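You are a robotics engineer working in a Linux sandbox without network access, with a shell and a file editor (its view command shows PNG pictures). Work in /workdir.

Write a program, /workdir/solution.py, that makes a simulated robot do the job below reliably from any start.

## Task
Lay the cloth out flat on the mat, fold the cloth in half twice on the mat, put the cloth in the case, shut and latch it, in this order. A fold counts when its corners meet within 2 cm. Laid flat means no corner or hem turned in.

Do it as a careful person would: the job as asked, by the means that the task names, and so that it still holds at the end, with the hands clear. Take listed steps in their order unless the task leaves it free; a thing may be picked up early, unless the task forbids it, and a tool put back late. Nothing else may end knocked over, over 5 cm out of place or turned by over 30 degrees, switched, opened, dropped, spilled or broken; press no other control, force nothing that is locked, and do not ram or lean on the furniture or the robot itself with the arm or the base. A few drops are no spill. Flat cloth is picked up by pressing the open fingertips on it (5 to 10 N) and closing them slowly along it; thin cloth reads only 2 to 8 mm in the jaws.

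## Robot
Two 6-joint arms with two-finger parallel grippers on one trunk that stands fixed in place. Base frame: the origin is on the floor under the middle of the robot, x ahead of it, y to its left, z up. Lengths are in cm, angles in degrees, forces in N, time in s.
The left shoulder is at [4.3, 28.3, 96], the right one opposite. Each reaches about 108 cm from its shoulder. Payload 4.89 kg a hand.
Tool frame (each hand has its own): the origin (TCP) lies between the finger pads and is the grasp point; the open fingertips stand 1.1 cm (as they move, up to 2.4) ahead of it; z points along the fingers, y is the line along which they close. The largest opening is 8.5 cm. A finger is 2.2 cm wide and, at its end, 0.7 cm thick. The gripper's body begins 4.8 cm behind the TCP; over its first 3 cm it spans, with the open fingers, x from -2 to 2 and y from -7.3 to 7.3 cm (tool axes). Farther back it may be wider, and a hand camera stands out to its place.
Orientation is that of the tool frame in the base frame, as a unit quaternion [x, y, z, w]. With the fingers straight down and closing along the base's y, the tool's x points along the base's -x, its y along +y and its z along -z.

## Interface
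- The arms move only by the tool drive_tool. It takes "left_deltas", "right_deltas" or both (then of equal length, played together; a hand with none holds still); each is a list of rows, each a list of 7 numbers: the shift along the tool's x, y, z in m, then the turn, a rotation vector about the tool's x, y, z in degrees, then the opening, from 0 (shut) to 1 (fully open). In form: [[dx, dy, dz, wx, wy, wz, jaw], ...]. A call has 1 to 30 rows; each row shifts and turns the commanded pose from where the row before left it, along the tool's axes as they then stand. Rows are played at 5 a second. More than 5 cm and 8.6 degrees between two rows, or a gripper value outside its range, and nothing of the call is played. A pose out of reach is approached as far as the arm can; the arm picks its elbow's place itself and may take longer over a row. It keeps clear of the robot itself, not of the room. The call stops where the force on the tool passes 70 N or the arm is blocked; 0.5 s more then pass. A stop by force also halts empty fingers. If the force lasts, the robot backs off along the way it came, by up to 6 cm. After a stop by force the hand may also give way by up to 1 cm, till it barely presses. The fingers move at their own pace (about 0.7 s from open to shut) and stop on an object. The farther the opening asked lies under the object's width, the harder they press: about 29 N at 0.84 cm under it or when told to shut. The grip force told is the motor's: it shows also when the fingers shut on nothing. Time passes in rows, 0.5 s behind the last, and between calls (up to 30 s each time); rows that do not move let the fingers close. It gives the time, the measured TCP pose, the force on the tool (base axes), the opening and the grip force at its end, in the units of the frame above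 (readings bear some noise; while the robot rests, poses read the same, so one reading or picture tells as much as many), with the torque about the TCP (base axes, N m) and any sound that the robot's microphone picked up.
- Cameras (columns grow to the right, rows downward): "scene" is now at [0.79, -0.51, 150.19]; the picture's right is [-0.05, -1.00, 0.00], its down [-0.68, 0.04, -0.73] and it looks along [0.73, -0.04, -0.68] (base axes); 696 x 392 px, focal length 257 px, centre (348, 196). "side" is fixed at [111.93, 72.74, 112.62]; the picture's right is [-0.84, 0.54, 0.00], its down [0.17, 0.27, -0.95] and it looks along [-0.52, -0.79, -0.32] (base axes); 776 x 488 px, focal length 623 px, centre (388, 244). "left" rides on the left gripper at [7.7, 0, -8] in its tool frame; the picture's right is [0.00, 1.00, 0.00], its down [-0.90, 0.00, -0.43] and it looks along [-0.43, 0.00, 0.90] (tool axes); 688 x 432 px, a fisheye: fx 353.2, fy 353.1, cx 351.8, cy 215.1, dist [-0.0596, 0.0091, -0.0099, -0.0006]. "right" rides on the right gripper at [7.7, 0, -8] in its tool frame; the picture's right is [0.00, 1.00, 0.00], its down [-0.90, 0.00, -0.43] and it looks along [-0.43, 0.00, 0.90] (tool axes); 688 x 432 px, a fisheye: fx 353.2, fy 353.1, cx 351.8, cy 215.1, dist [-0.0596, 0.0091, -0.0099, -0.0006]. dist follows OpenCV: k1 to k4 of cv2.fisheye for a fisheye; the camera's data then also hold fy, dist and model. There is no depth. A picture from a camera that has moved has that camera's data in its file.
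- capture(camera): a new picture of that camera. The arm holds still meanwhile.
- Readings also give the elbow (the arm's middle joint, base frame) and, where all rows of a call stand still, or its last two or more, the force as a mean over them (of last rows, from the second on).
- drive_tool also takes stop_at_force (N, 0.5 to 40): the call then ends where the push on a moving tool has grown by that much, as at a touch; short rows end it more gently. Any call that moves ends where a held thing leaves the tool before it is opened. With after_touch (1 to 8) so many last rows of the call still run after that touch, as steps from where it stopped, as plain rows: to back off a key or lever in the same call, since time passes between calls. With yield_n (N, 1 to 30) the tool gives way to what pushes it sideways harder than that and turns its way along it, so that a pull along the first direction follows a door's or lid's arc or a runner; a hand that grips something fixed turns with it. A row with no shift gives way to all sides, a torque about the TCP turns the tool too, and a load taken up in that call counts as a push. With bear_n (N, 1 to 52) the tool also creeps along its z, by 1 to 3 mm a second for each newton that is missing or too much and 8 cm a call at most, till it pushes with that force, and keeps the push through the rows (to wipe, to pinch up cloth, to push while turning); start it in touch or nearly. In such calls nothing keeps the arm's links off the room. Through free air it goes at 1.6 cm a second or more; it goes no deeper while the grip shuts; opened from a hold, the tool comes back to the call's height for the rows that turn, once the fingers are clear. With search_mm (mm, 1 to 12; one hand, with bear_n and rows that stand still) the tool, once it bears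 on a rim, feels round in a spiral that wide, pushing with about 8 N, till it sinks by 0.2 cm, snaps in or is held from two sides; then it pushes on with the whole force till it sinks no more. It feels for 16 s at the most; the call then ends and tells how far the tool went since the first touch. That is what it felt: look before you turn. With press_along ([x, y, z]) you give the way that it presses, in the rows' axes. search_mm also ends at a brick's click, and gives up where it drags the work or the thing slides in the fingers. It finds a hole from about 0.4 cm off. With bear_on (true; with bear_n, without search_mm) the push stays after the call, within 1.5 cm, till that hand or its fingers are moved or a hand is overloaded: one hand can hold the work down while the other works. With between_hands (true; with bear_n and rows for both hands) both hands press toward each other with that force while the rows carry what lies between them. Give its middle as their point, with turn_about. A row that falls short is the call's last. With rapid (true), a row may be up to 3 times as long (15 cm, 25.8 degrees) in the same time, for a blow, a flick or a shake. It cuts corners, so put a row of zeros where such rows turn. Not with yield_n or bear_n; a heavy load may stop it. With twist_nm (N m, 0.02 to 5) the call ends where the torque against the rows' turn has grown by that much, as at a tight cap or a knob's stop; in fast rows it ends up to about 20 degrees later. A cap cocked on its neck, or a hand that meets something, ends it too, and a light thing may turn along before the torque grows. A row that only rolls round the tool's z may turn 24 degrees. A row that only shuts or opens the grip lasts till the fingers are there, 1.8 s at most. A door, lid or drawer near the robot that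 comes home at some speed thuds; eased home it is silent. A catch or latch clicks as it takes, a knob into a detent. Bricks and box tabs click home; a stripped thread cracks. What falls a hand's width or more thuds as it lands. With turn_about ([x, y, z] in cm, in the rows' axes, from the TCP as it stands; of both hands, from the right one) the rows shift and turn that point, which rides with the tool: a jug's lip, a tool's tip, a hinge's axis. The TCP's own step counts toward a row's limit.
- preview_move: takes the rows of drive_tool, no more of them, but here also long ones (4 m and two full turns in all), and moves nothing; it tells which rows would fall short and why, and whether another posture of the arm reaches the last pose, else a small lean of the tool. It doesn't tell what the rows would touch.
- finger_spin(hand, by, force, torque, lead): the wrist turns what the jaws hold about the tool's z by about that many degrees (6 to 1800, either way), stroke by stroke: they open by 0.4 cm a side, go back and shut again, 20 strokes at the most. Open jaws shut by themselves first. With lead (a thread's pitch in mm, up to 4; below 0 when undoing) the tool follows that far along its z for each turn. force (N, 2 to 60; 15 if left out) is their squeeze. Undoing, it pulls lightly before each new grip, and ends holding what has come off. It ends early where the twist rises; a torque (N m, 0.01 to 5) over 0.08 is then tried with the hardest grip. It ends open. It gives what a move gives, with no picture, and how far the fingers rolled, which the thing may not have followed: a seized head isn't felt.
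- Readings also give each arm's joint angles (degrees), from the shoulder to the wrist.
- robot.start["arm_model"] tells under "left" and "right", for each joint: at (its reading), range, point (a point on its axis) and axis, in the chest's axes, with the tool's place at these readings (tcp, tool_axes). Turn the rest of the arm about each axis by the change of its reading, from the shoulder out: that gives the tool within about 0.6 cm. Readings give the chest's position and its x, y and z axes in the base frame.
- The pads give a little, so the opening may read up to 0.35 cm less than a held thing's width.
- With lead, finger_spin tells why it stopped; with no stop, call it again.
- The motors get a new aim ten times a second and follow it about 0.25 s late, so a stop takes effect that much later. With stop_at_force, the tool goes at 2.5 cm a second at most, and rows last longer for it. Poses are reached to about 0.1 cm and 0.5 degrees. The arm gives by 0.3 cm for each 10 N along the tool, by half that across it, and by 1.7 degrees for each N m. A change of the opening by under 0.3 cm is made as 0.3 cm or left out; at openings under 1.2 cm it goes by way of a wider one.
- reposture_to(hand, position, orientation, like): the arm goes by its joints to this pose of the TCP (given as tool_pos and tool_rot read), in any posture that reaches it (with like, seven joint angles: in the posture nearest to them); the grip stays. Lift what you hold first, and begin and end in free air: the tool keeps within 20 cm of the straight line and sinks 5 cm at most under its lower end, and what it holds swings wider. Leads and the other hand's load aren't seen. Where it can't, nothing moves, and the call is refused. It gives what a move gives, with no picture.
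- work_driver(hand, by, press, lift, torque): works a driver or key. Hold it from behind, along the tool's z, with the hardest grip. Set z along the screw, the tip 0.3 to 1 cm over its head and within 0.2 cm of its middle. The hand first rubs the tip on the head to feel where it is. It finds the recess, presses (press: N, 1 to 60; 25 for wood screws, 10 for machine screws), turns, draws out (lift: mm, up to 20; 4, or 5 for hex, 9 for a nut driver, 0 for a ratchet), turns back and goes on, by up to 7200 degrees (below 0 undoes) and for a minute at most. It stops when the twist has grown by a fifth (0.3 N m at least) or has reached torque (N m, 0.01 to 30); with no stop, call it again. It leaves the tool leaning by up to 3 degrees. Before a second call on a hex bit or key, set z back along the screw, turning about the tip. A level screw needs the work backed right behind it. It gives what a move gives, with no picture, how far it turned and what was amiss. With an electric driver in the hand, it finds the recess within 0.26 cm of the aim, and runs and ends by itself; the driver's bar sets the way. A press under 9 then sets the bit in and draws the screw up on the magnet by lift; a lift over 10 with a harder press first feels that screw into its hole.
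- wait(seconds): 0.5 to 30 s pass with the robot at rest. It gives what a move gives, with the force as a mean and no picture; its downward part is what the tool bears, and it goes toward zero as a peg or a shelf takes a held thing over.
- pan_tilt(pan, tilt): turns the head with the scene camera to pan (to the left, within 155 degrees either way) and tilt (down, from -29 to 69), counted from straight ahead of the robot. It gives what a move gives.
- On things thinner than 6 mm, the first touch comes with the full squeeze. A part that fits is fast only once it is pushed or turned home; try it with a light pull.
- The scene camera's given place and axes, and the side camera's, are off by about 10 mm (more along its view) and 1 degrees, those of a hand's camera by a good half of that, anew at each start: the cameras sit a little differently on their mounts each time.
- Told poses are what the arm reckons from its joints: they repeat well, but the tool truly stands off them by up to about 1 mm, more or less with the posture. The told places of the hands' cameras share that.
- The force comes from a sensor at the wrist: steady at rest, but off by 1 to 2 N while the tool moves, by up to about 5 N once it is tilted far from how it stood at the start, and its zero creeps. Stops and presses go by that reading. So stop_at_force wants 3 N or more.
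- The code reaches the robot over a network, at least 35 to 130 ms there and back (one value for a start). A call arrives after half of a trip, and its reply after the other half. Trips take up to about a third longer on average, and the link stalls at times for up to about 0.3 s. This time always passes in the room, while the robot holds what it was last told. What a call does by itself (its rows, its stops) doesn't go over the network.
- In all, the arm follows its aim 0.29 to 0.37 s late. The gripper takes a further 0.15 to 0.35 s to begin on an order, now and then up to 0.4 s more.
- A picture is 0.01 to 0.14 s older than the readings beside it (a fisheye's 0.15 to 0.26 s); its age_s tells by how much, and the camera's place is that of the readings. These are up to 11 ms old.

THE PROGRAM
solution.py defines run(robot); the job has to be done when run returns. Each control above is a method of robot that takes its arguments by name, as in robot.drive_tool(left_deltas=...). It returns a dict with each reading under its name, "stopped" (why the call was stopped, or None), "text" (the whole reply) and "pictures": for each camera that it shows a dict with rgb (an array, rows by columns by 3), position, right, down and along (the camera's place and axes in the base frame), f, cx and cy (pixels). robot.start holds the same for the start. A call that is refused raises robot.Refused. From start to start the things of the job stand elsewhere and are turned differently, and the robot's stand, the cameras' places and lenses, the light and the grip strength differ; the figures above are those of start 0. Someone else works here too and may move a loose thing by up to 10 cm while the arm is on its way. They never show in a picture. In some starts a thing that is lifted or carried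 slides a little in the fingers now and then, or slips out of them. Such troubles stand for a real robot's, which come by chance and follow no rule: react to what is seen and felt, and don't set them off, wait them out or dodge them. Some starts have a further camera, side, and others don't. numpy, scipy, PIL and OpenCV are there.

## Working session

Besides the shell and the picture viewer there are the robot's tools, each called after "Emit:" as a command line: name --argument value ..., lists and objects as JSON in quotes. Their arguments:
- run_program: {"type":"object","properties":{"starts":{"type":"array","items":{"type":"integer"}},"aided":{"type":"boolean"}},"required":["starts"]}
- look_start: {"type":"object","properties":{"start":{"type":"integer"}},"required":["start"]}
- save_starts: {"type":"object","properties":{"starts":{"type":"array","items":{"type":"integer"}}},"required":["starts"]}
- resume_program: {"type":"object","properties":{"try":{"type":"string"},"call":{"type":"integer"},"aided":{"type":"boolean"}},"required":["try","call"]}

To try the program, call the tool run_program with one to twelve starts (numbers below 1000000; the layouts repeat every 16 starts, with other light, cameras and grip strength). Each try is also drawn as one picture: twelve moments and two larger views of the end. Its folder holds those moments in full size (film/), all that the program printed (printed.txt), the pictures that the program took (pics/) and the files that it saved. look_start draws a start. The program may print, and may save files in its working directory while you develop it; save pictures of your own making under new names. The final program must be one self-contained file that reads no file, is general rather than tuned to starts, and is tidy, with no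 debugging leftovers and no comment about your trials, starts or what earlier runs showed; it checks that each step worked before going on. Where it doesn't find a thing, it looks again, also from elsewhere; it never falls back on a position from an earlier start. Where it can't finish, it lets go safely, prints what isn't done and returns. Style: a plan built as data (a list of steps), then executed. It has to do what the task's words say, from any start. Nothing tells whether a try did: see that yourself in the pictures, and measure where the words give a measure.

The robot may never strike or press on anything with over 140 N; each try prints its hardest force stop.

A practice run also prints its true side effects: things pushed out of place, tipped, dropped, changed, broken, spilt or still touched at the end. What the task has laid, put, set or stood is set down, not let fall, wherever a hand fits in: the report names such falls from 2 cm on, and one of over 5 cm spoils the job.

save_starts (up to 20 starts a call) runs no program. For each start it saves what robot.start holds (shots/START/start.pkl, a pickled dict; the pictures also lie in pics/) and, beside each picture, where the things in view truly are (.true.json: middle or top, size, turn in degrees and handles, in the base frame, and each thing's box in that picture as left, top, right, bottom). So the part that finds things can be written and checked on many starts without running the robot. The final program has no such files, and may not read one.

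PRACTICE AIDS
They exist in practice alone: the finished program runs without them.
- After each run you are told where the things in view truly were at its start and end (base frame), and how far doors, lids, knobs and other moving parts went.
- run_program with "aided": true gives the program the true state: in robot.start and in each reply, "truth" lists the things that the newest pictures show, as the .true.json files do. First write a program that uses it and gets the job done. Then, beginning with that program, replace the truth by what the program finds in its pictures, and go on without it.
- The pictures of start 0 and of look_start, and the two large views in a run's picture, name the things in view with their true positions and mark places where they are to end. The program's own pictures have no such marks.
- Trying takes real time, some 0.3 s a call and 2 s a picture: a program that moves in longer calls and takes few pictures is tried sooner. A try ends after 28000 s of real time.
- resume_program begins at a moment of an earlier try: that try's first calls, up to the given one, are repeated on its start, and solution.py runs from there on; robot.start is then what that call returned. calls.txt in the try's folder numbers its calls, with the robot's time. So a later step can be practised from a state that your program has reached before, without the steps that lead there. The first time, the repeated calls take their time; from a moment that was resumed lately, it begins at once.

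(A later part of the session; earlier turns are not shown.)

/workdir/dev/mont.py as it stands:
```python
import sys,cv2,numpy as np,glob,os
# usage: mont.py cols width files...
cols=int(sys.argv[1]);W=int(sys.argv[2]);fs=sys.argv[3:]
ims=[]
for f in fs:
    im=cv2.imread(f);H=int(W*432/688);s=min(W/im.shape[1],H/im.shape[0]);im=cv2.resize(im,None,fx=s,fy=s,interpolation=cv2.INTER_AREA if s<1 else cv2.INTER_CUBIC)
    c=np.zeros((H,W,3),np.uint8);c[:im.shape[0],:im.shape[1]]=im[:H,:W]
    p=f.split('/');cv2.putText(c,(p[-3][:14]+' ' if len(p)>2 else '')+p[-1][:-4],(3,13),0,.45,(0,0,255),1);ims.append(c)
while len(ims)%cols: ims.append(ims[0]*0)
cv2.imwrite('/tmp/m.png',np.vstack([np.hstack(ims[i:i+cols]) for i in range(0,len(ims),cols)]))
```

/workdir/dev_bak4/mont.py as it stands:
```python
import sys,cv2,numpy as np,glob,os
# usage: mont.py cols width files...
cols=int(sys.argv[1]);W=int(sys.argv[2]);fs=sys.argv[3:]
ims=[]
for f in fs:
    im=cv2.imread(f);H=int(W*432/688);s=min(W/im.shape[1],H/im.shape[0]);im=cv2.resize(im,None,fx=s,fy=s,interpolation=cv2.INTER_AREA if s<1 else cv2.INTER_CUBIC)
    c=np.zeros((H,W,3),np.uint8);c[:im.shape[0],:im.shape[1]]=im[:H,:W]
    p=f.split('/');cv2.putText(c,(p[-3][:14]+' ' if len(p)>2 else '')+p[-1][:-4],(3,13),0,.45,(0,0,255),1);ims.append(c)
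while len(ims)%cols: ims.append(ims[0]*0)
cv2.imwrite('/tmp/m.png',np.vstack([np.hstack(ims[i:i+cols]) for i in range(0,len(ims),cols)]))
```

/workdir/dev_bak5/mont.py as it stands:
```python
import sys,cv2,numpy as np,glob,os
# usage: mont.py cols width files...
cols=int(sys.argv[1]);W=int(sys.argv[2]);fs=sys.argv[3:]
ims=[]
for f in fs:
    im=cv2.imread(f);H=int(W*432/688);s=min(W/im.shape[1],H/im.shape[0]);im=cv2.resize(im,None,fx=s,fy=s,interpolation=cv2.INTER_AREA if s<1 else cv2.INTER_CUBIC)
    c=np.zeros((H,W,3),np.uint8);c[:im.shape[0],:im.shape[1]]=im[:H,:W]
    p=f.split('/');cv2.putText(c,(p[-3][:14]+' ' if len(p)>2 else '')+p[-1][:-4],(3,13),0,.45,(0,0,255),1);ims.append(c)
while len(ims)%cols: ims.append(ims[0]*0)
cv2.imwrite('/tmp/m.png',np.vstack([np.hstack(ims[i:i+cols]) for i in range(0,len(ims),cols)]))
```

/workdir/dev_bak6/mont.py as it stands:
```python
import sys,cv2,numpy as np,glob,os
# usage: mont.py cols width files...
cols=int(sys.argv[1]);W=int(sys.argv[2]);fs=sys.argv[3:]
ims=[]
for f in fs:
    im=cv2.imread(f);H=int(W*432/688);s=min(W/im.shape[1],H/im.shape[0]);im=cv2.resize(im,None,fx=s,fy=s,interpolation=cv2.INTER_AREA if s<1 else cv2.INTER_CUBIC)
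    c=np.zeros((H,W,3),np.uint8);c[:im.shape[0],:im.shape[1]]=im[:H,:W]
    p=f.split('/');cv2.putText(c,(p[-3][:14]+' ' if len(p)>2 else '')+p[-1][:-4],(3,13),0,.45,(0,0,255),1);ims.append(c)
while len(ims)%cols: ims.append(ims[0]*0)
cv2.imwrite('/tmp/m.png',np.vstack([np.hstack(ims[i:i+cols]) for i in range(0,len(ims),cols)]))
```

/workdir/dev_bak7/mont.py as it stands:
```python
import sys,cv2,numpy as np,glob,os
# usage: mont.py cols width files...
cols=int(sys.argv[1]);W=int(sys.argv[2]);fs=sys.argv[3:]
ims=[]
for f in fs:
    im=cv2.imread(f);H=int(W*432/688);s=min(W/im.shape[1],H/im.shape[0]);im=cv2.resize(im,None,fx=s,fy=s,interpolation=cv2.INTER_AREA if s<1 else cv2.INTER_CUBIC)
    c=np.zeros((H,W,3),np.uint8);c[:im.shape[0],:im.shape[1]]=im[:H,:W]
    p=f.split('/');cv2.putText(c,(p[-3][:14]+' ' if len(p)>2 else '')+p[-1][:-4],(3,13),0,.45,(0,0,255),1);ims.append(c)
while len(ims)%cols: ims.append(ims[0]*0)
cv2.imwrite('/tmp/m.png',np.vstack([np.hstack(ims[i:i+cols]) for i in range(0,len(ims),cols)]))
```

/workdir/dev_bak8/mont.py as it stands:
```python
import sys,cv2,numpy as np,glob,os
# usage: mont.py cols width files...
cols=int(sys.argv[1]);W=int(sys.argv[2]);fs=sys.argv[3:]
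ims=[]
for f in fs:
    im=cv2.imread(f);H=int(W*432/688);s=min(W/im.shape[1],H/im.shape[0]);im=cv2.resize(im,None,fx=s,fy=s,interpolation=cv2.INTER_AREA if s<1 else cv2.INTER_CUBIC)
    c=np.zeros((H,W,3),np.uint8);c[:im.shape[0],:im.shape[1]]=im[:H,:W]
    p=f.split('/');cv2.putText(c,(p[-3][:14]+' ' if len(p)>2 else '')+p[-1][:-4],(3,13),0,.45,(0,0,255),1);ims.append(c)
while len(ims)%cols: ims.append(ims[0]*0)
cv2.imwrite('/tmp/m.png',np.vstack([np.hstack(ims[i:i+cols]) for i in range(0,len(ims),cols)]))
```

View /tmp/m.png

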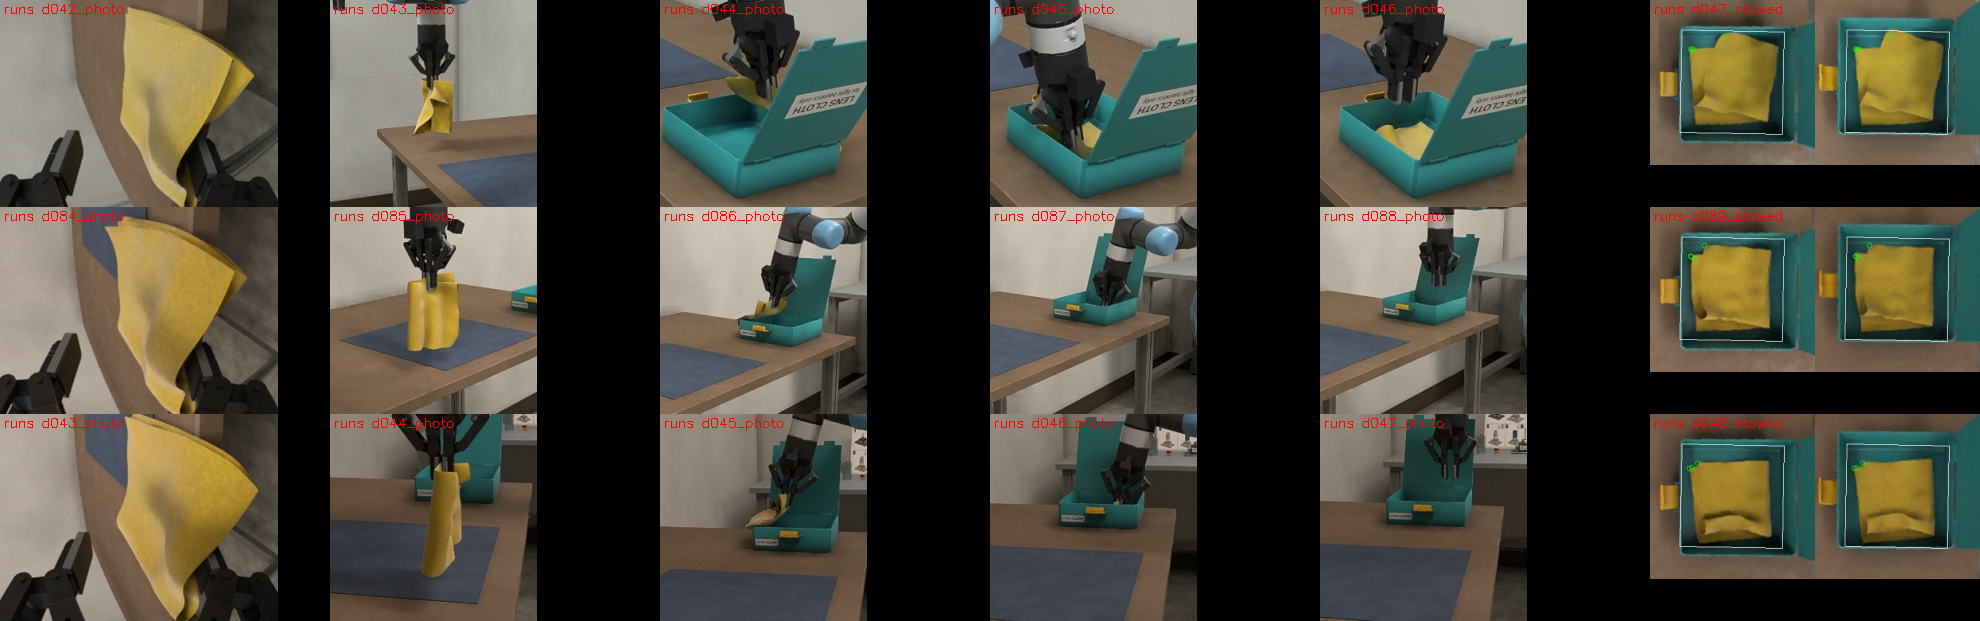

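```bash
cd /workdir; python3 dev/mont.py 4 490 runs/095_start53/*stowed.jpg runs/096_start*/*stowed.jpg runs/097_start*/*stowed.jpg runs/102_start{80,92}/*stowed.jpg; ls runs/095_start53/*stowed.jpg runs/096_start*/*stowed.jpg runs/097_start*/*stowed.jpg runs/102_start{80,92}/*stowed.jpg | tr '\n' ' '; grep "TRUE cloth" runs/102_start82/log.txt | sed -n '/towed/,+7p' | cut -c1-180
```

```text
runs/095_start53/d009_stowed.jpg runs/096_start48/d044_stowed.jpg runs/096_start53/d051_stowed.jpg runs/096_start55/d048_stowed.jpg runs/096_start56/d047_stowed.jpg runs/096_start59/d070_stowed.jpg runs/096_start60/d077_stowed.jpg runs/096_start61/d068_stowed.jpg runs/096_start63/d063_stowed.jpg runs/097_start65/d074_stowed.jpg runs/097_start68/d040_stowed.jpg runs/097_start78/d059_stowed.jpg runs/097_start79/d042_stowed.jpg runs/102_start80/d043_stowed.jpg runs/102_start80/d089_stowed.jpg runs/102_start92/d059_stowed.jpg [272 572s] TRUE cloth towed [[66.7, 11.7, 74.4], [67.1, 11.0, 74.1], [66.8, 10.8, 74.1], [66.6, 11.5, 74.3]] top 75.6 d01,12,23,30,02,13=[0.9 0.4 0.8 0.2 1.  0.7] open 0.21
[277 578s] TRUE cloth at brink [[66.7, 11.7, 74.4], [67.1, 11.0, 74.1], [66.8, 10.8, 74.1], [66.6, 11.5, 74.3]] top 75.6 d01,12,23,30,02,13=[0.9 0.4 0.8 0.2 1.  0.7] open 0.21
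[280 584s] TRUE cloth brushed [[66.7, 11.7, 74.4], [67.1, 11.0, 74.1], [66.8, 10.8, 74.1], [66.6, 11.5, 74.3]] top 75.6 d01,12,23,30,02,13=[0.9 0.4 0.8 0.2 1.  0.7] open 0.21
[281 586s] TRUE cloth face [[66.7, 11.7, 74.4], [67.1, 11.0, 74.1], [66.8, 10.8, 74.1], [66.6, 11.5, 74.3]] top 75.6 d01,12,23,30,02,13=[0.9 0.4 0.8 0.2 1.  0.7] open 0.21
[285 593s] TRUE cloth brushed [[66.7, 11.7, 74.4], [67.1, 11.0, 74.1], [66.8, 10.8, 74.1], [66.6, 11.5, 74.3]] top 75.6 d01,12,23,30,02,13=[0.9 0.4 0.8 0.2 1.  0.7] open 0.21
[286 595s] TRUE cloth face [[66.7, 11.7, 74.4], [67.1, 11.0, 74.1], [66.8, 10.8, 74.1], [66.6, 11.5, 74.3]] top 75.6 d01,12,23,30,02,13=[0.9 0.4 0.8 0.2 1.  0.7] open 0.21
[295 610s] TRUE cloth look [[66.7, 11.7, 74.4], [67.1, 11.0, 74.1], [66.8, 10.8, 74.1], [66.6, 11.5, 74.3]] top 75.6 d01,12,23,30,02,13=[0.9 0.4 0.8 0.2 1.  0.7] open 0.21
[312 651s] TRUE cloth look [[76.9, 21.3, 74.2], [75.2, 16.9, 74.2], [79.1, 6.8, 75.7], [71.3, 6.9, 74.5]] top 79.0 d01,12,23,30,02,13=[ 4.7 10.9  7.9 15.5 14.7 10.7] open 0.38
```

View /tmp/m.png

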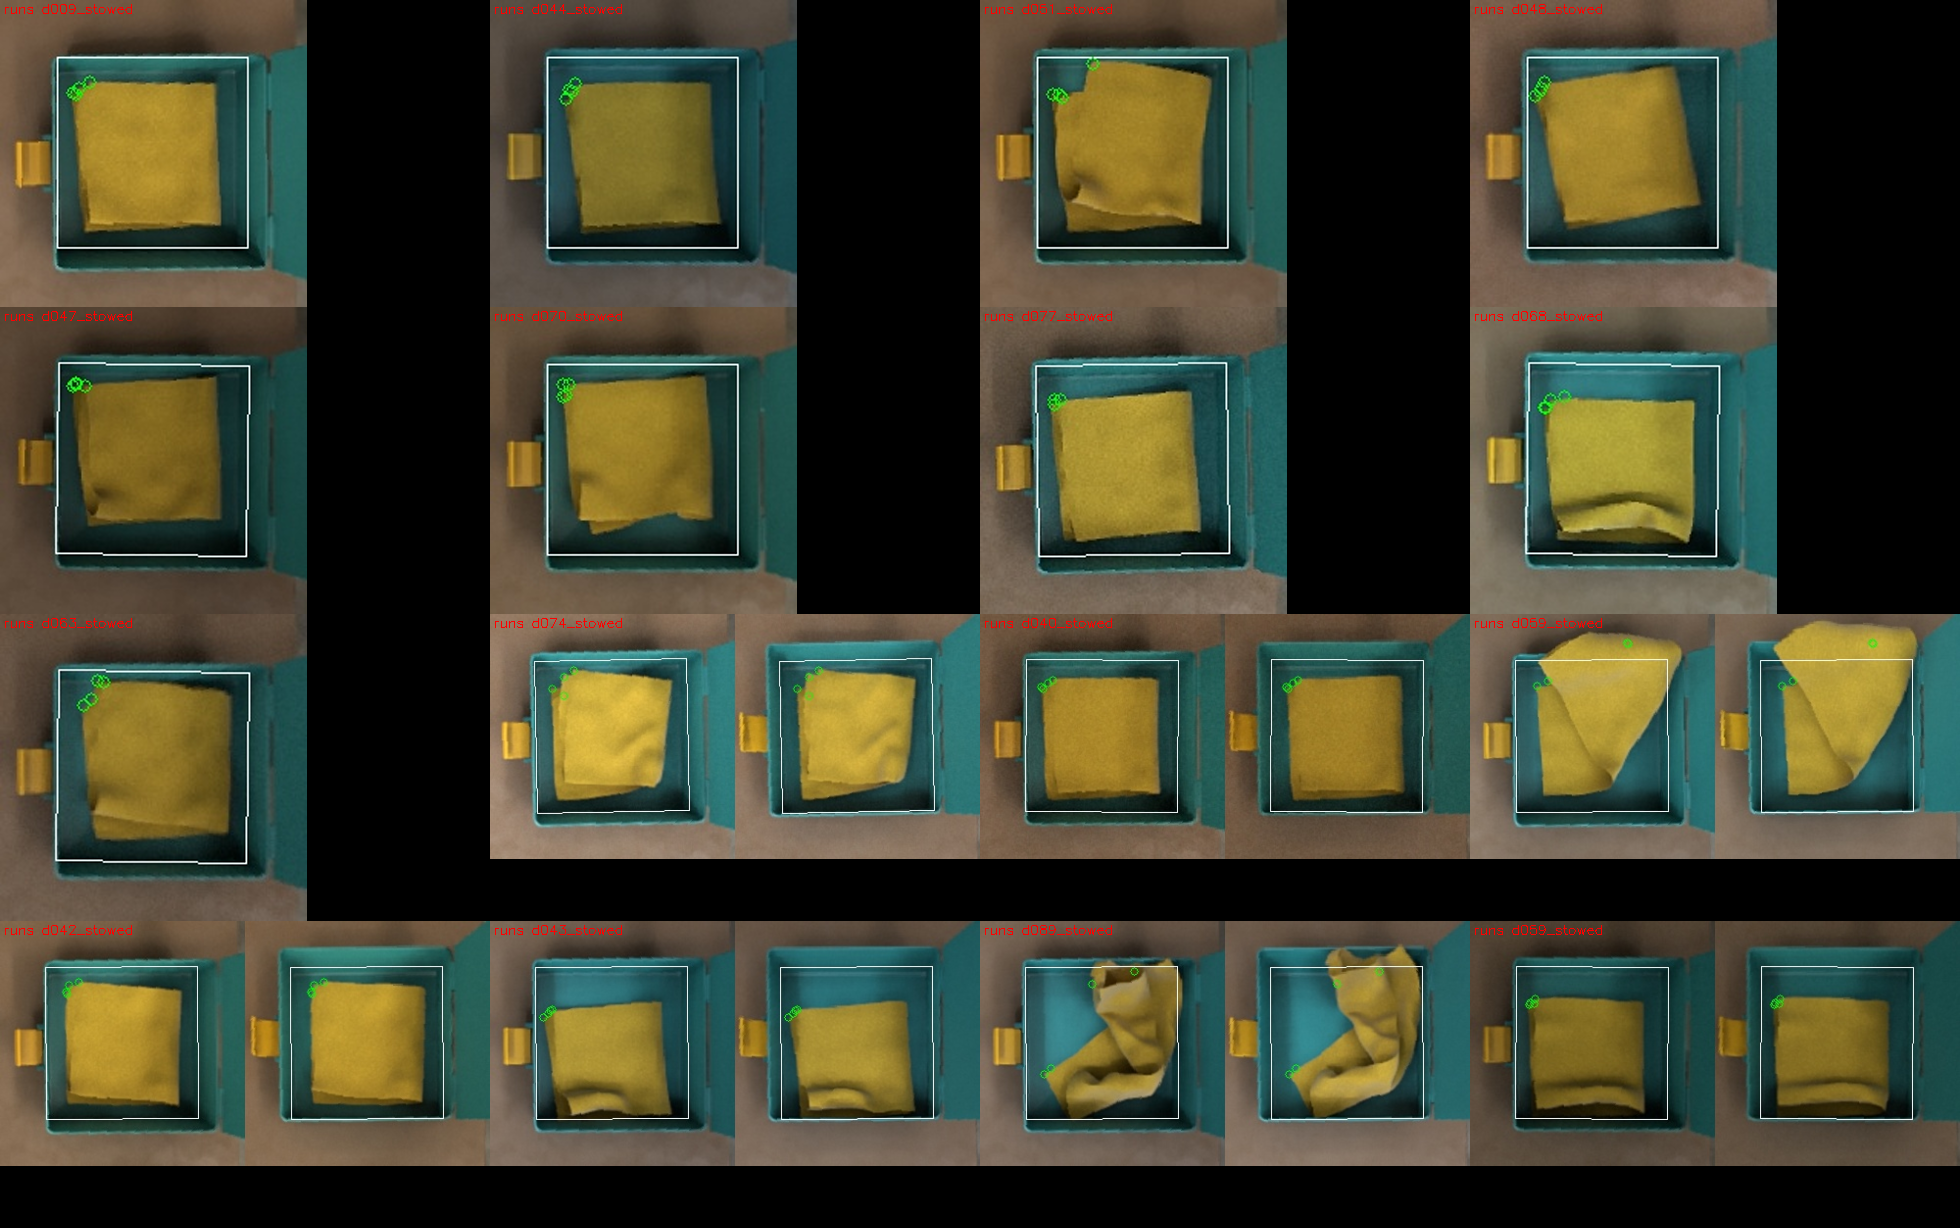

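```bash
cd /workdir; sed -n '/^def grip_overhang/,/^def take_hem/p;/^def tow_to_brink/,/^def lay_in_case/p' runs/096_start55/solution.py | grep -v DBG; grep "TRUE cloth" runs/096_start55/log.txt | sed -n '/towed/,+4p' | cut -c1-150;  grep "TRUE cloth" runs/096_start60/log.txt | sed -n '/towed/,+4p' | cut -c1-150
```

```text
def grip_overhang(job, places, least=0.1):
    """Brush the drooping hem up with the lower fingers and take it by its faces; tell whether that worked."""
    hands = job.hands
    hands.go(at_brink(job, places, (4, -4.6, 5), (0.35, -4.6, 5)), 12)
    hands.go(at_brink(job, places, (0.35, -2.4, 5), (1.1, -0.8, 5), (BRINK_GAP, -0.2, 5)), 4)
    openings = 5.0 * np.maximum(np.linspace(1, -0.3, 7), 0)
    hands.play(at_brink(job, places, *[(BRINK_GAP, 0.1, opening) for opening in openings[:-1]]),
               dict.fromkeys(places, openings[1:]))
    if all(least < hands.thickness(hand) < 0.55 for hand in places):
        hands.go(at_brink(job, places, (0, 2.5, 0)), 8)
        return True
    hands.go(at_brink(job, places, (BRINK_GAP, -0.6, 5), (2, -2.5, 5), (6, -2.5, 5)), 6, dict.fromkeys(places, 5.0))
    return False


def take_hem(job, shape, ends, inset=HEM_INSET):
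def tow_to_brink(job, shape):
    """Tow the folded cloth round by its closed corner, till its first crease juts over the table's edge.

    It follows the hand like a trailer, and no layer shifts.  Give the y of that crease's middle.
    """
    hands, mat = job.hands, job.mat
    corners = shape.corners()
    inward = unit(corners[3] - corners[1])

    def straddle(corner):
        return {"right": Grip(job, "right", corner + 1.5 * inward, across(inward), 6.2, facing=45)}

    close = look_closely(job, straddle(corners[1]))["right"]
    if close.gaps(corners[1:2])[0] > 1.8 or close.tip_near(corners[1], 3.0) is None:
        raise Trouble("the cloth is no longer where it was")
    grips = straddle(corners[1])
    if not close_grips(job, grips):
        put_back(job, grips)
        raise Trouble("the fingers did not get hold of the corner")
    point, route = grips["right"].point, []
    yaws, turn = np.linspace(grips["right"].yaw, mat.yaw + 135, 9, retstep=True)
    for yaw in yaws[1:]:
        point = point + heading(yaw - turn / 2 + TOW_ANGLE) * np.radians(turn) * TOW_LENGTH / heading(TOW_ANGLE)[1]
        route.append(pose(point, mat.z + 0.6, yaw))
    x, y = mat.local(point)
    beyond = x - job.brink + TOW_BEYOND
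    route.append(pose(mat.place(x - beyond, y + beyond), mat.z + 0.6, yaws[-1]))
    carry(job, {"right": route}, 6)
    hands.play({"right": [hands.pose("right")] * 4}, {"right": [1.5, 3, 4.5, 6]})
    hands.go({"right": shifted(hands.pose("right"), z=9)})
    return y + beyond + 1.1 - job.side / 4


def take_stack(job, y):
    """Take all layers of the folded cloth by the crease that juts over the table's edge, and let it hang."""
    places = {"right": y}
    job.hands.go({"right": at_height(at_brink(job, places, (7, 2, 5))["right"][0], job.mat.z + 10)})
    places, _ = view_overhang(job, places, job.side / 4)
    if not any(grip_overhang(job, places, 0.15) for _ in range(2)):
        raise Trouble("the fingers did not get hold of the folded cloth")
    ahead = heading(job.mat.yaw)
    carry(job, {"right": [pose(job.mat.place(job.brink + x, places["right"]), job.mat.z + height, job.mat.yaw + 90, lean * ahead)
                          for x, height, lean in ((2, 6, 42), (7, 11, 15), (10, 16, 0))]}, 8)


def lay_in_case(job):
[284 600s] TRUE cloth towed [[66.5, -0.7, 74.3], [66.9, 0.1, 74.9], [67.3, -0.8, 74.1], [67.0, -0.5, 74.3]] top 75.6 d01,12,23,30,02,13=[1.1 1.3 0.5 0
[289 606s] TRUE cloth at brink [[66.5, -0.7, 74.3], [66.9, 0.1, 74.9], [67.3, -0.8, 74.1], [67.0, -0.5, 74.3]] top 75.6 d01,12,23,30,02,13=[1.1 1.3 0.
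[292 612s] TRUE cloth brushed [[68.2, -0.8, 74.3], [68.7, 0.1, 74.9], [68.9, -0.9, 74.1], [68.7, -0.6, 74.3]] top 75.5 d01,12,23,30,02,13=[1.2 1.3 0.4
[293 614s] TRUE cloth face [[68.0, -0.7, 74.3], [68.5, 0.1, 74.9], [68.7, -0.9, 74.1], [68.5, -0.6, 74.3]] top 75.5 d01,12,23,30,02,13=[1.1 1.3 0.4 0.
[295 618s] TRUE cloth hanging [[68.6, -0.5, 79.4], [69.1, 0.0, 79.1], [67.3, -0.2, 78.8], [68.9, 0.1, 78.9]] top 92.6 d01,12,23,30,02,13=[0.8 1.8 1.6 
[309 640s] TRUE cloth stowed [[81.8, -56.5, 74.9], [82.2, -56.9, 74.5], [83.1, -57.3, 74.8], [82.5, -57.1, 74.6]] top 76.0 d01,12,23,30,02,13=[0.7 1. 
[368 750s] TRUE cloth end [[68.3, -51.0, 74.9], [67.9, -50.5, 74.5], [67.0, -50.1, 74.9], [67.6, -50.4, 74.7]] top 76.1 d01,12,23,30,02,13=[0.8 1.1 0.
[440 903s] TRUE cloth towed [[67.8, 14.5, 74.7], [67.4, 14.1, 74.3], [67.5, 14.2, 74.3], [67.6, 14.1, 74.4]] top 75.9 d01,12,23,30,02,13=[0.7 0.1 0.2 
[445 909s] TRUE cloth at brink [[67.8, 14.5, 74.7], [67.4, 14.1, 74.3], [67.5, 14.2, 74.3], [67.6, 14.1, 74.4]] top 75.9 d01,12,23,30,02,13=[0.7 0.1 0
[448 915s] TRUE cloth brushed [[68.8, 14.5, 74.7], [67.8, 14.0, 74.3], [68.3, 14.1, 74.3], [68.7, 14.2, 74.3]] top 75.8 d01,12,23,30,02,13=[1.2 0.5 0.
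[449 917s] TRUE cloth face [[68.6, 14.7, 74.7], [67.8, 14.0, 74.3], [68.2, 14.2, 74.3], [68.5, 14.2, 74.3]] top 75.9 d01,12,23,30,02,13=[1.1 0.4 0.3 0
[451 921s] TRUE cloth hanging [[67.8, 15.3, 78.6], [64.8, 15.6, 79.2], [66.7, 14.7, 79.1], [67.3, 15.1, 78.6]] top 92.5 d01,12,23,30,02,13=[3.1 2.1 0.
[466 945s] TRUE cloth stowed [[82.6, -27.2, 74.5], [82.6, -27.9, 74.8], [82.1, -27.2, 74.8], [82.6, -27.3, 74.6]] top 76.0 d01,12,23,30,02,13=[0.8 0.9
```

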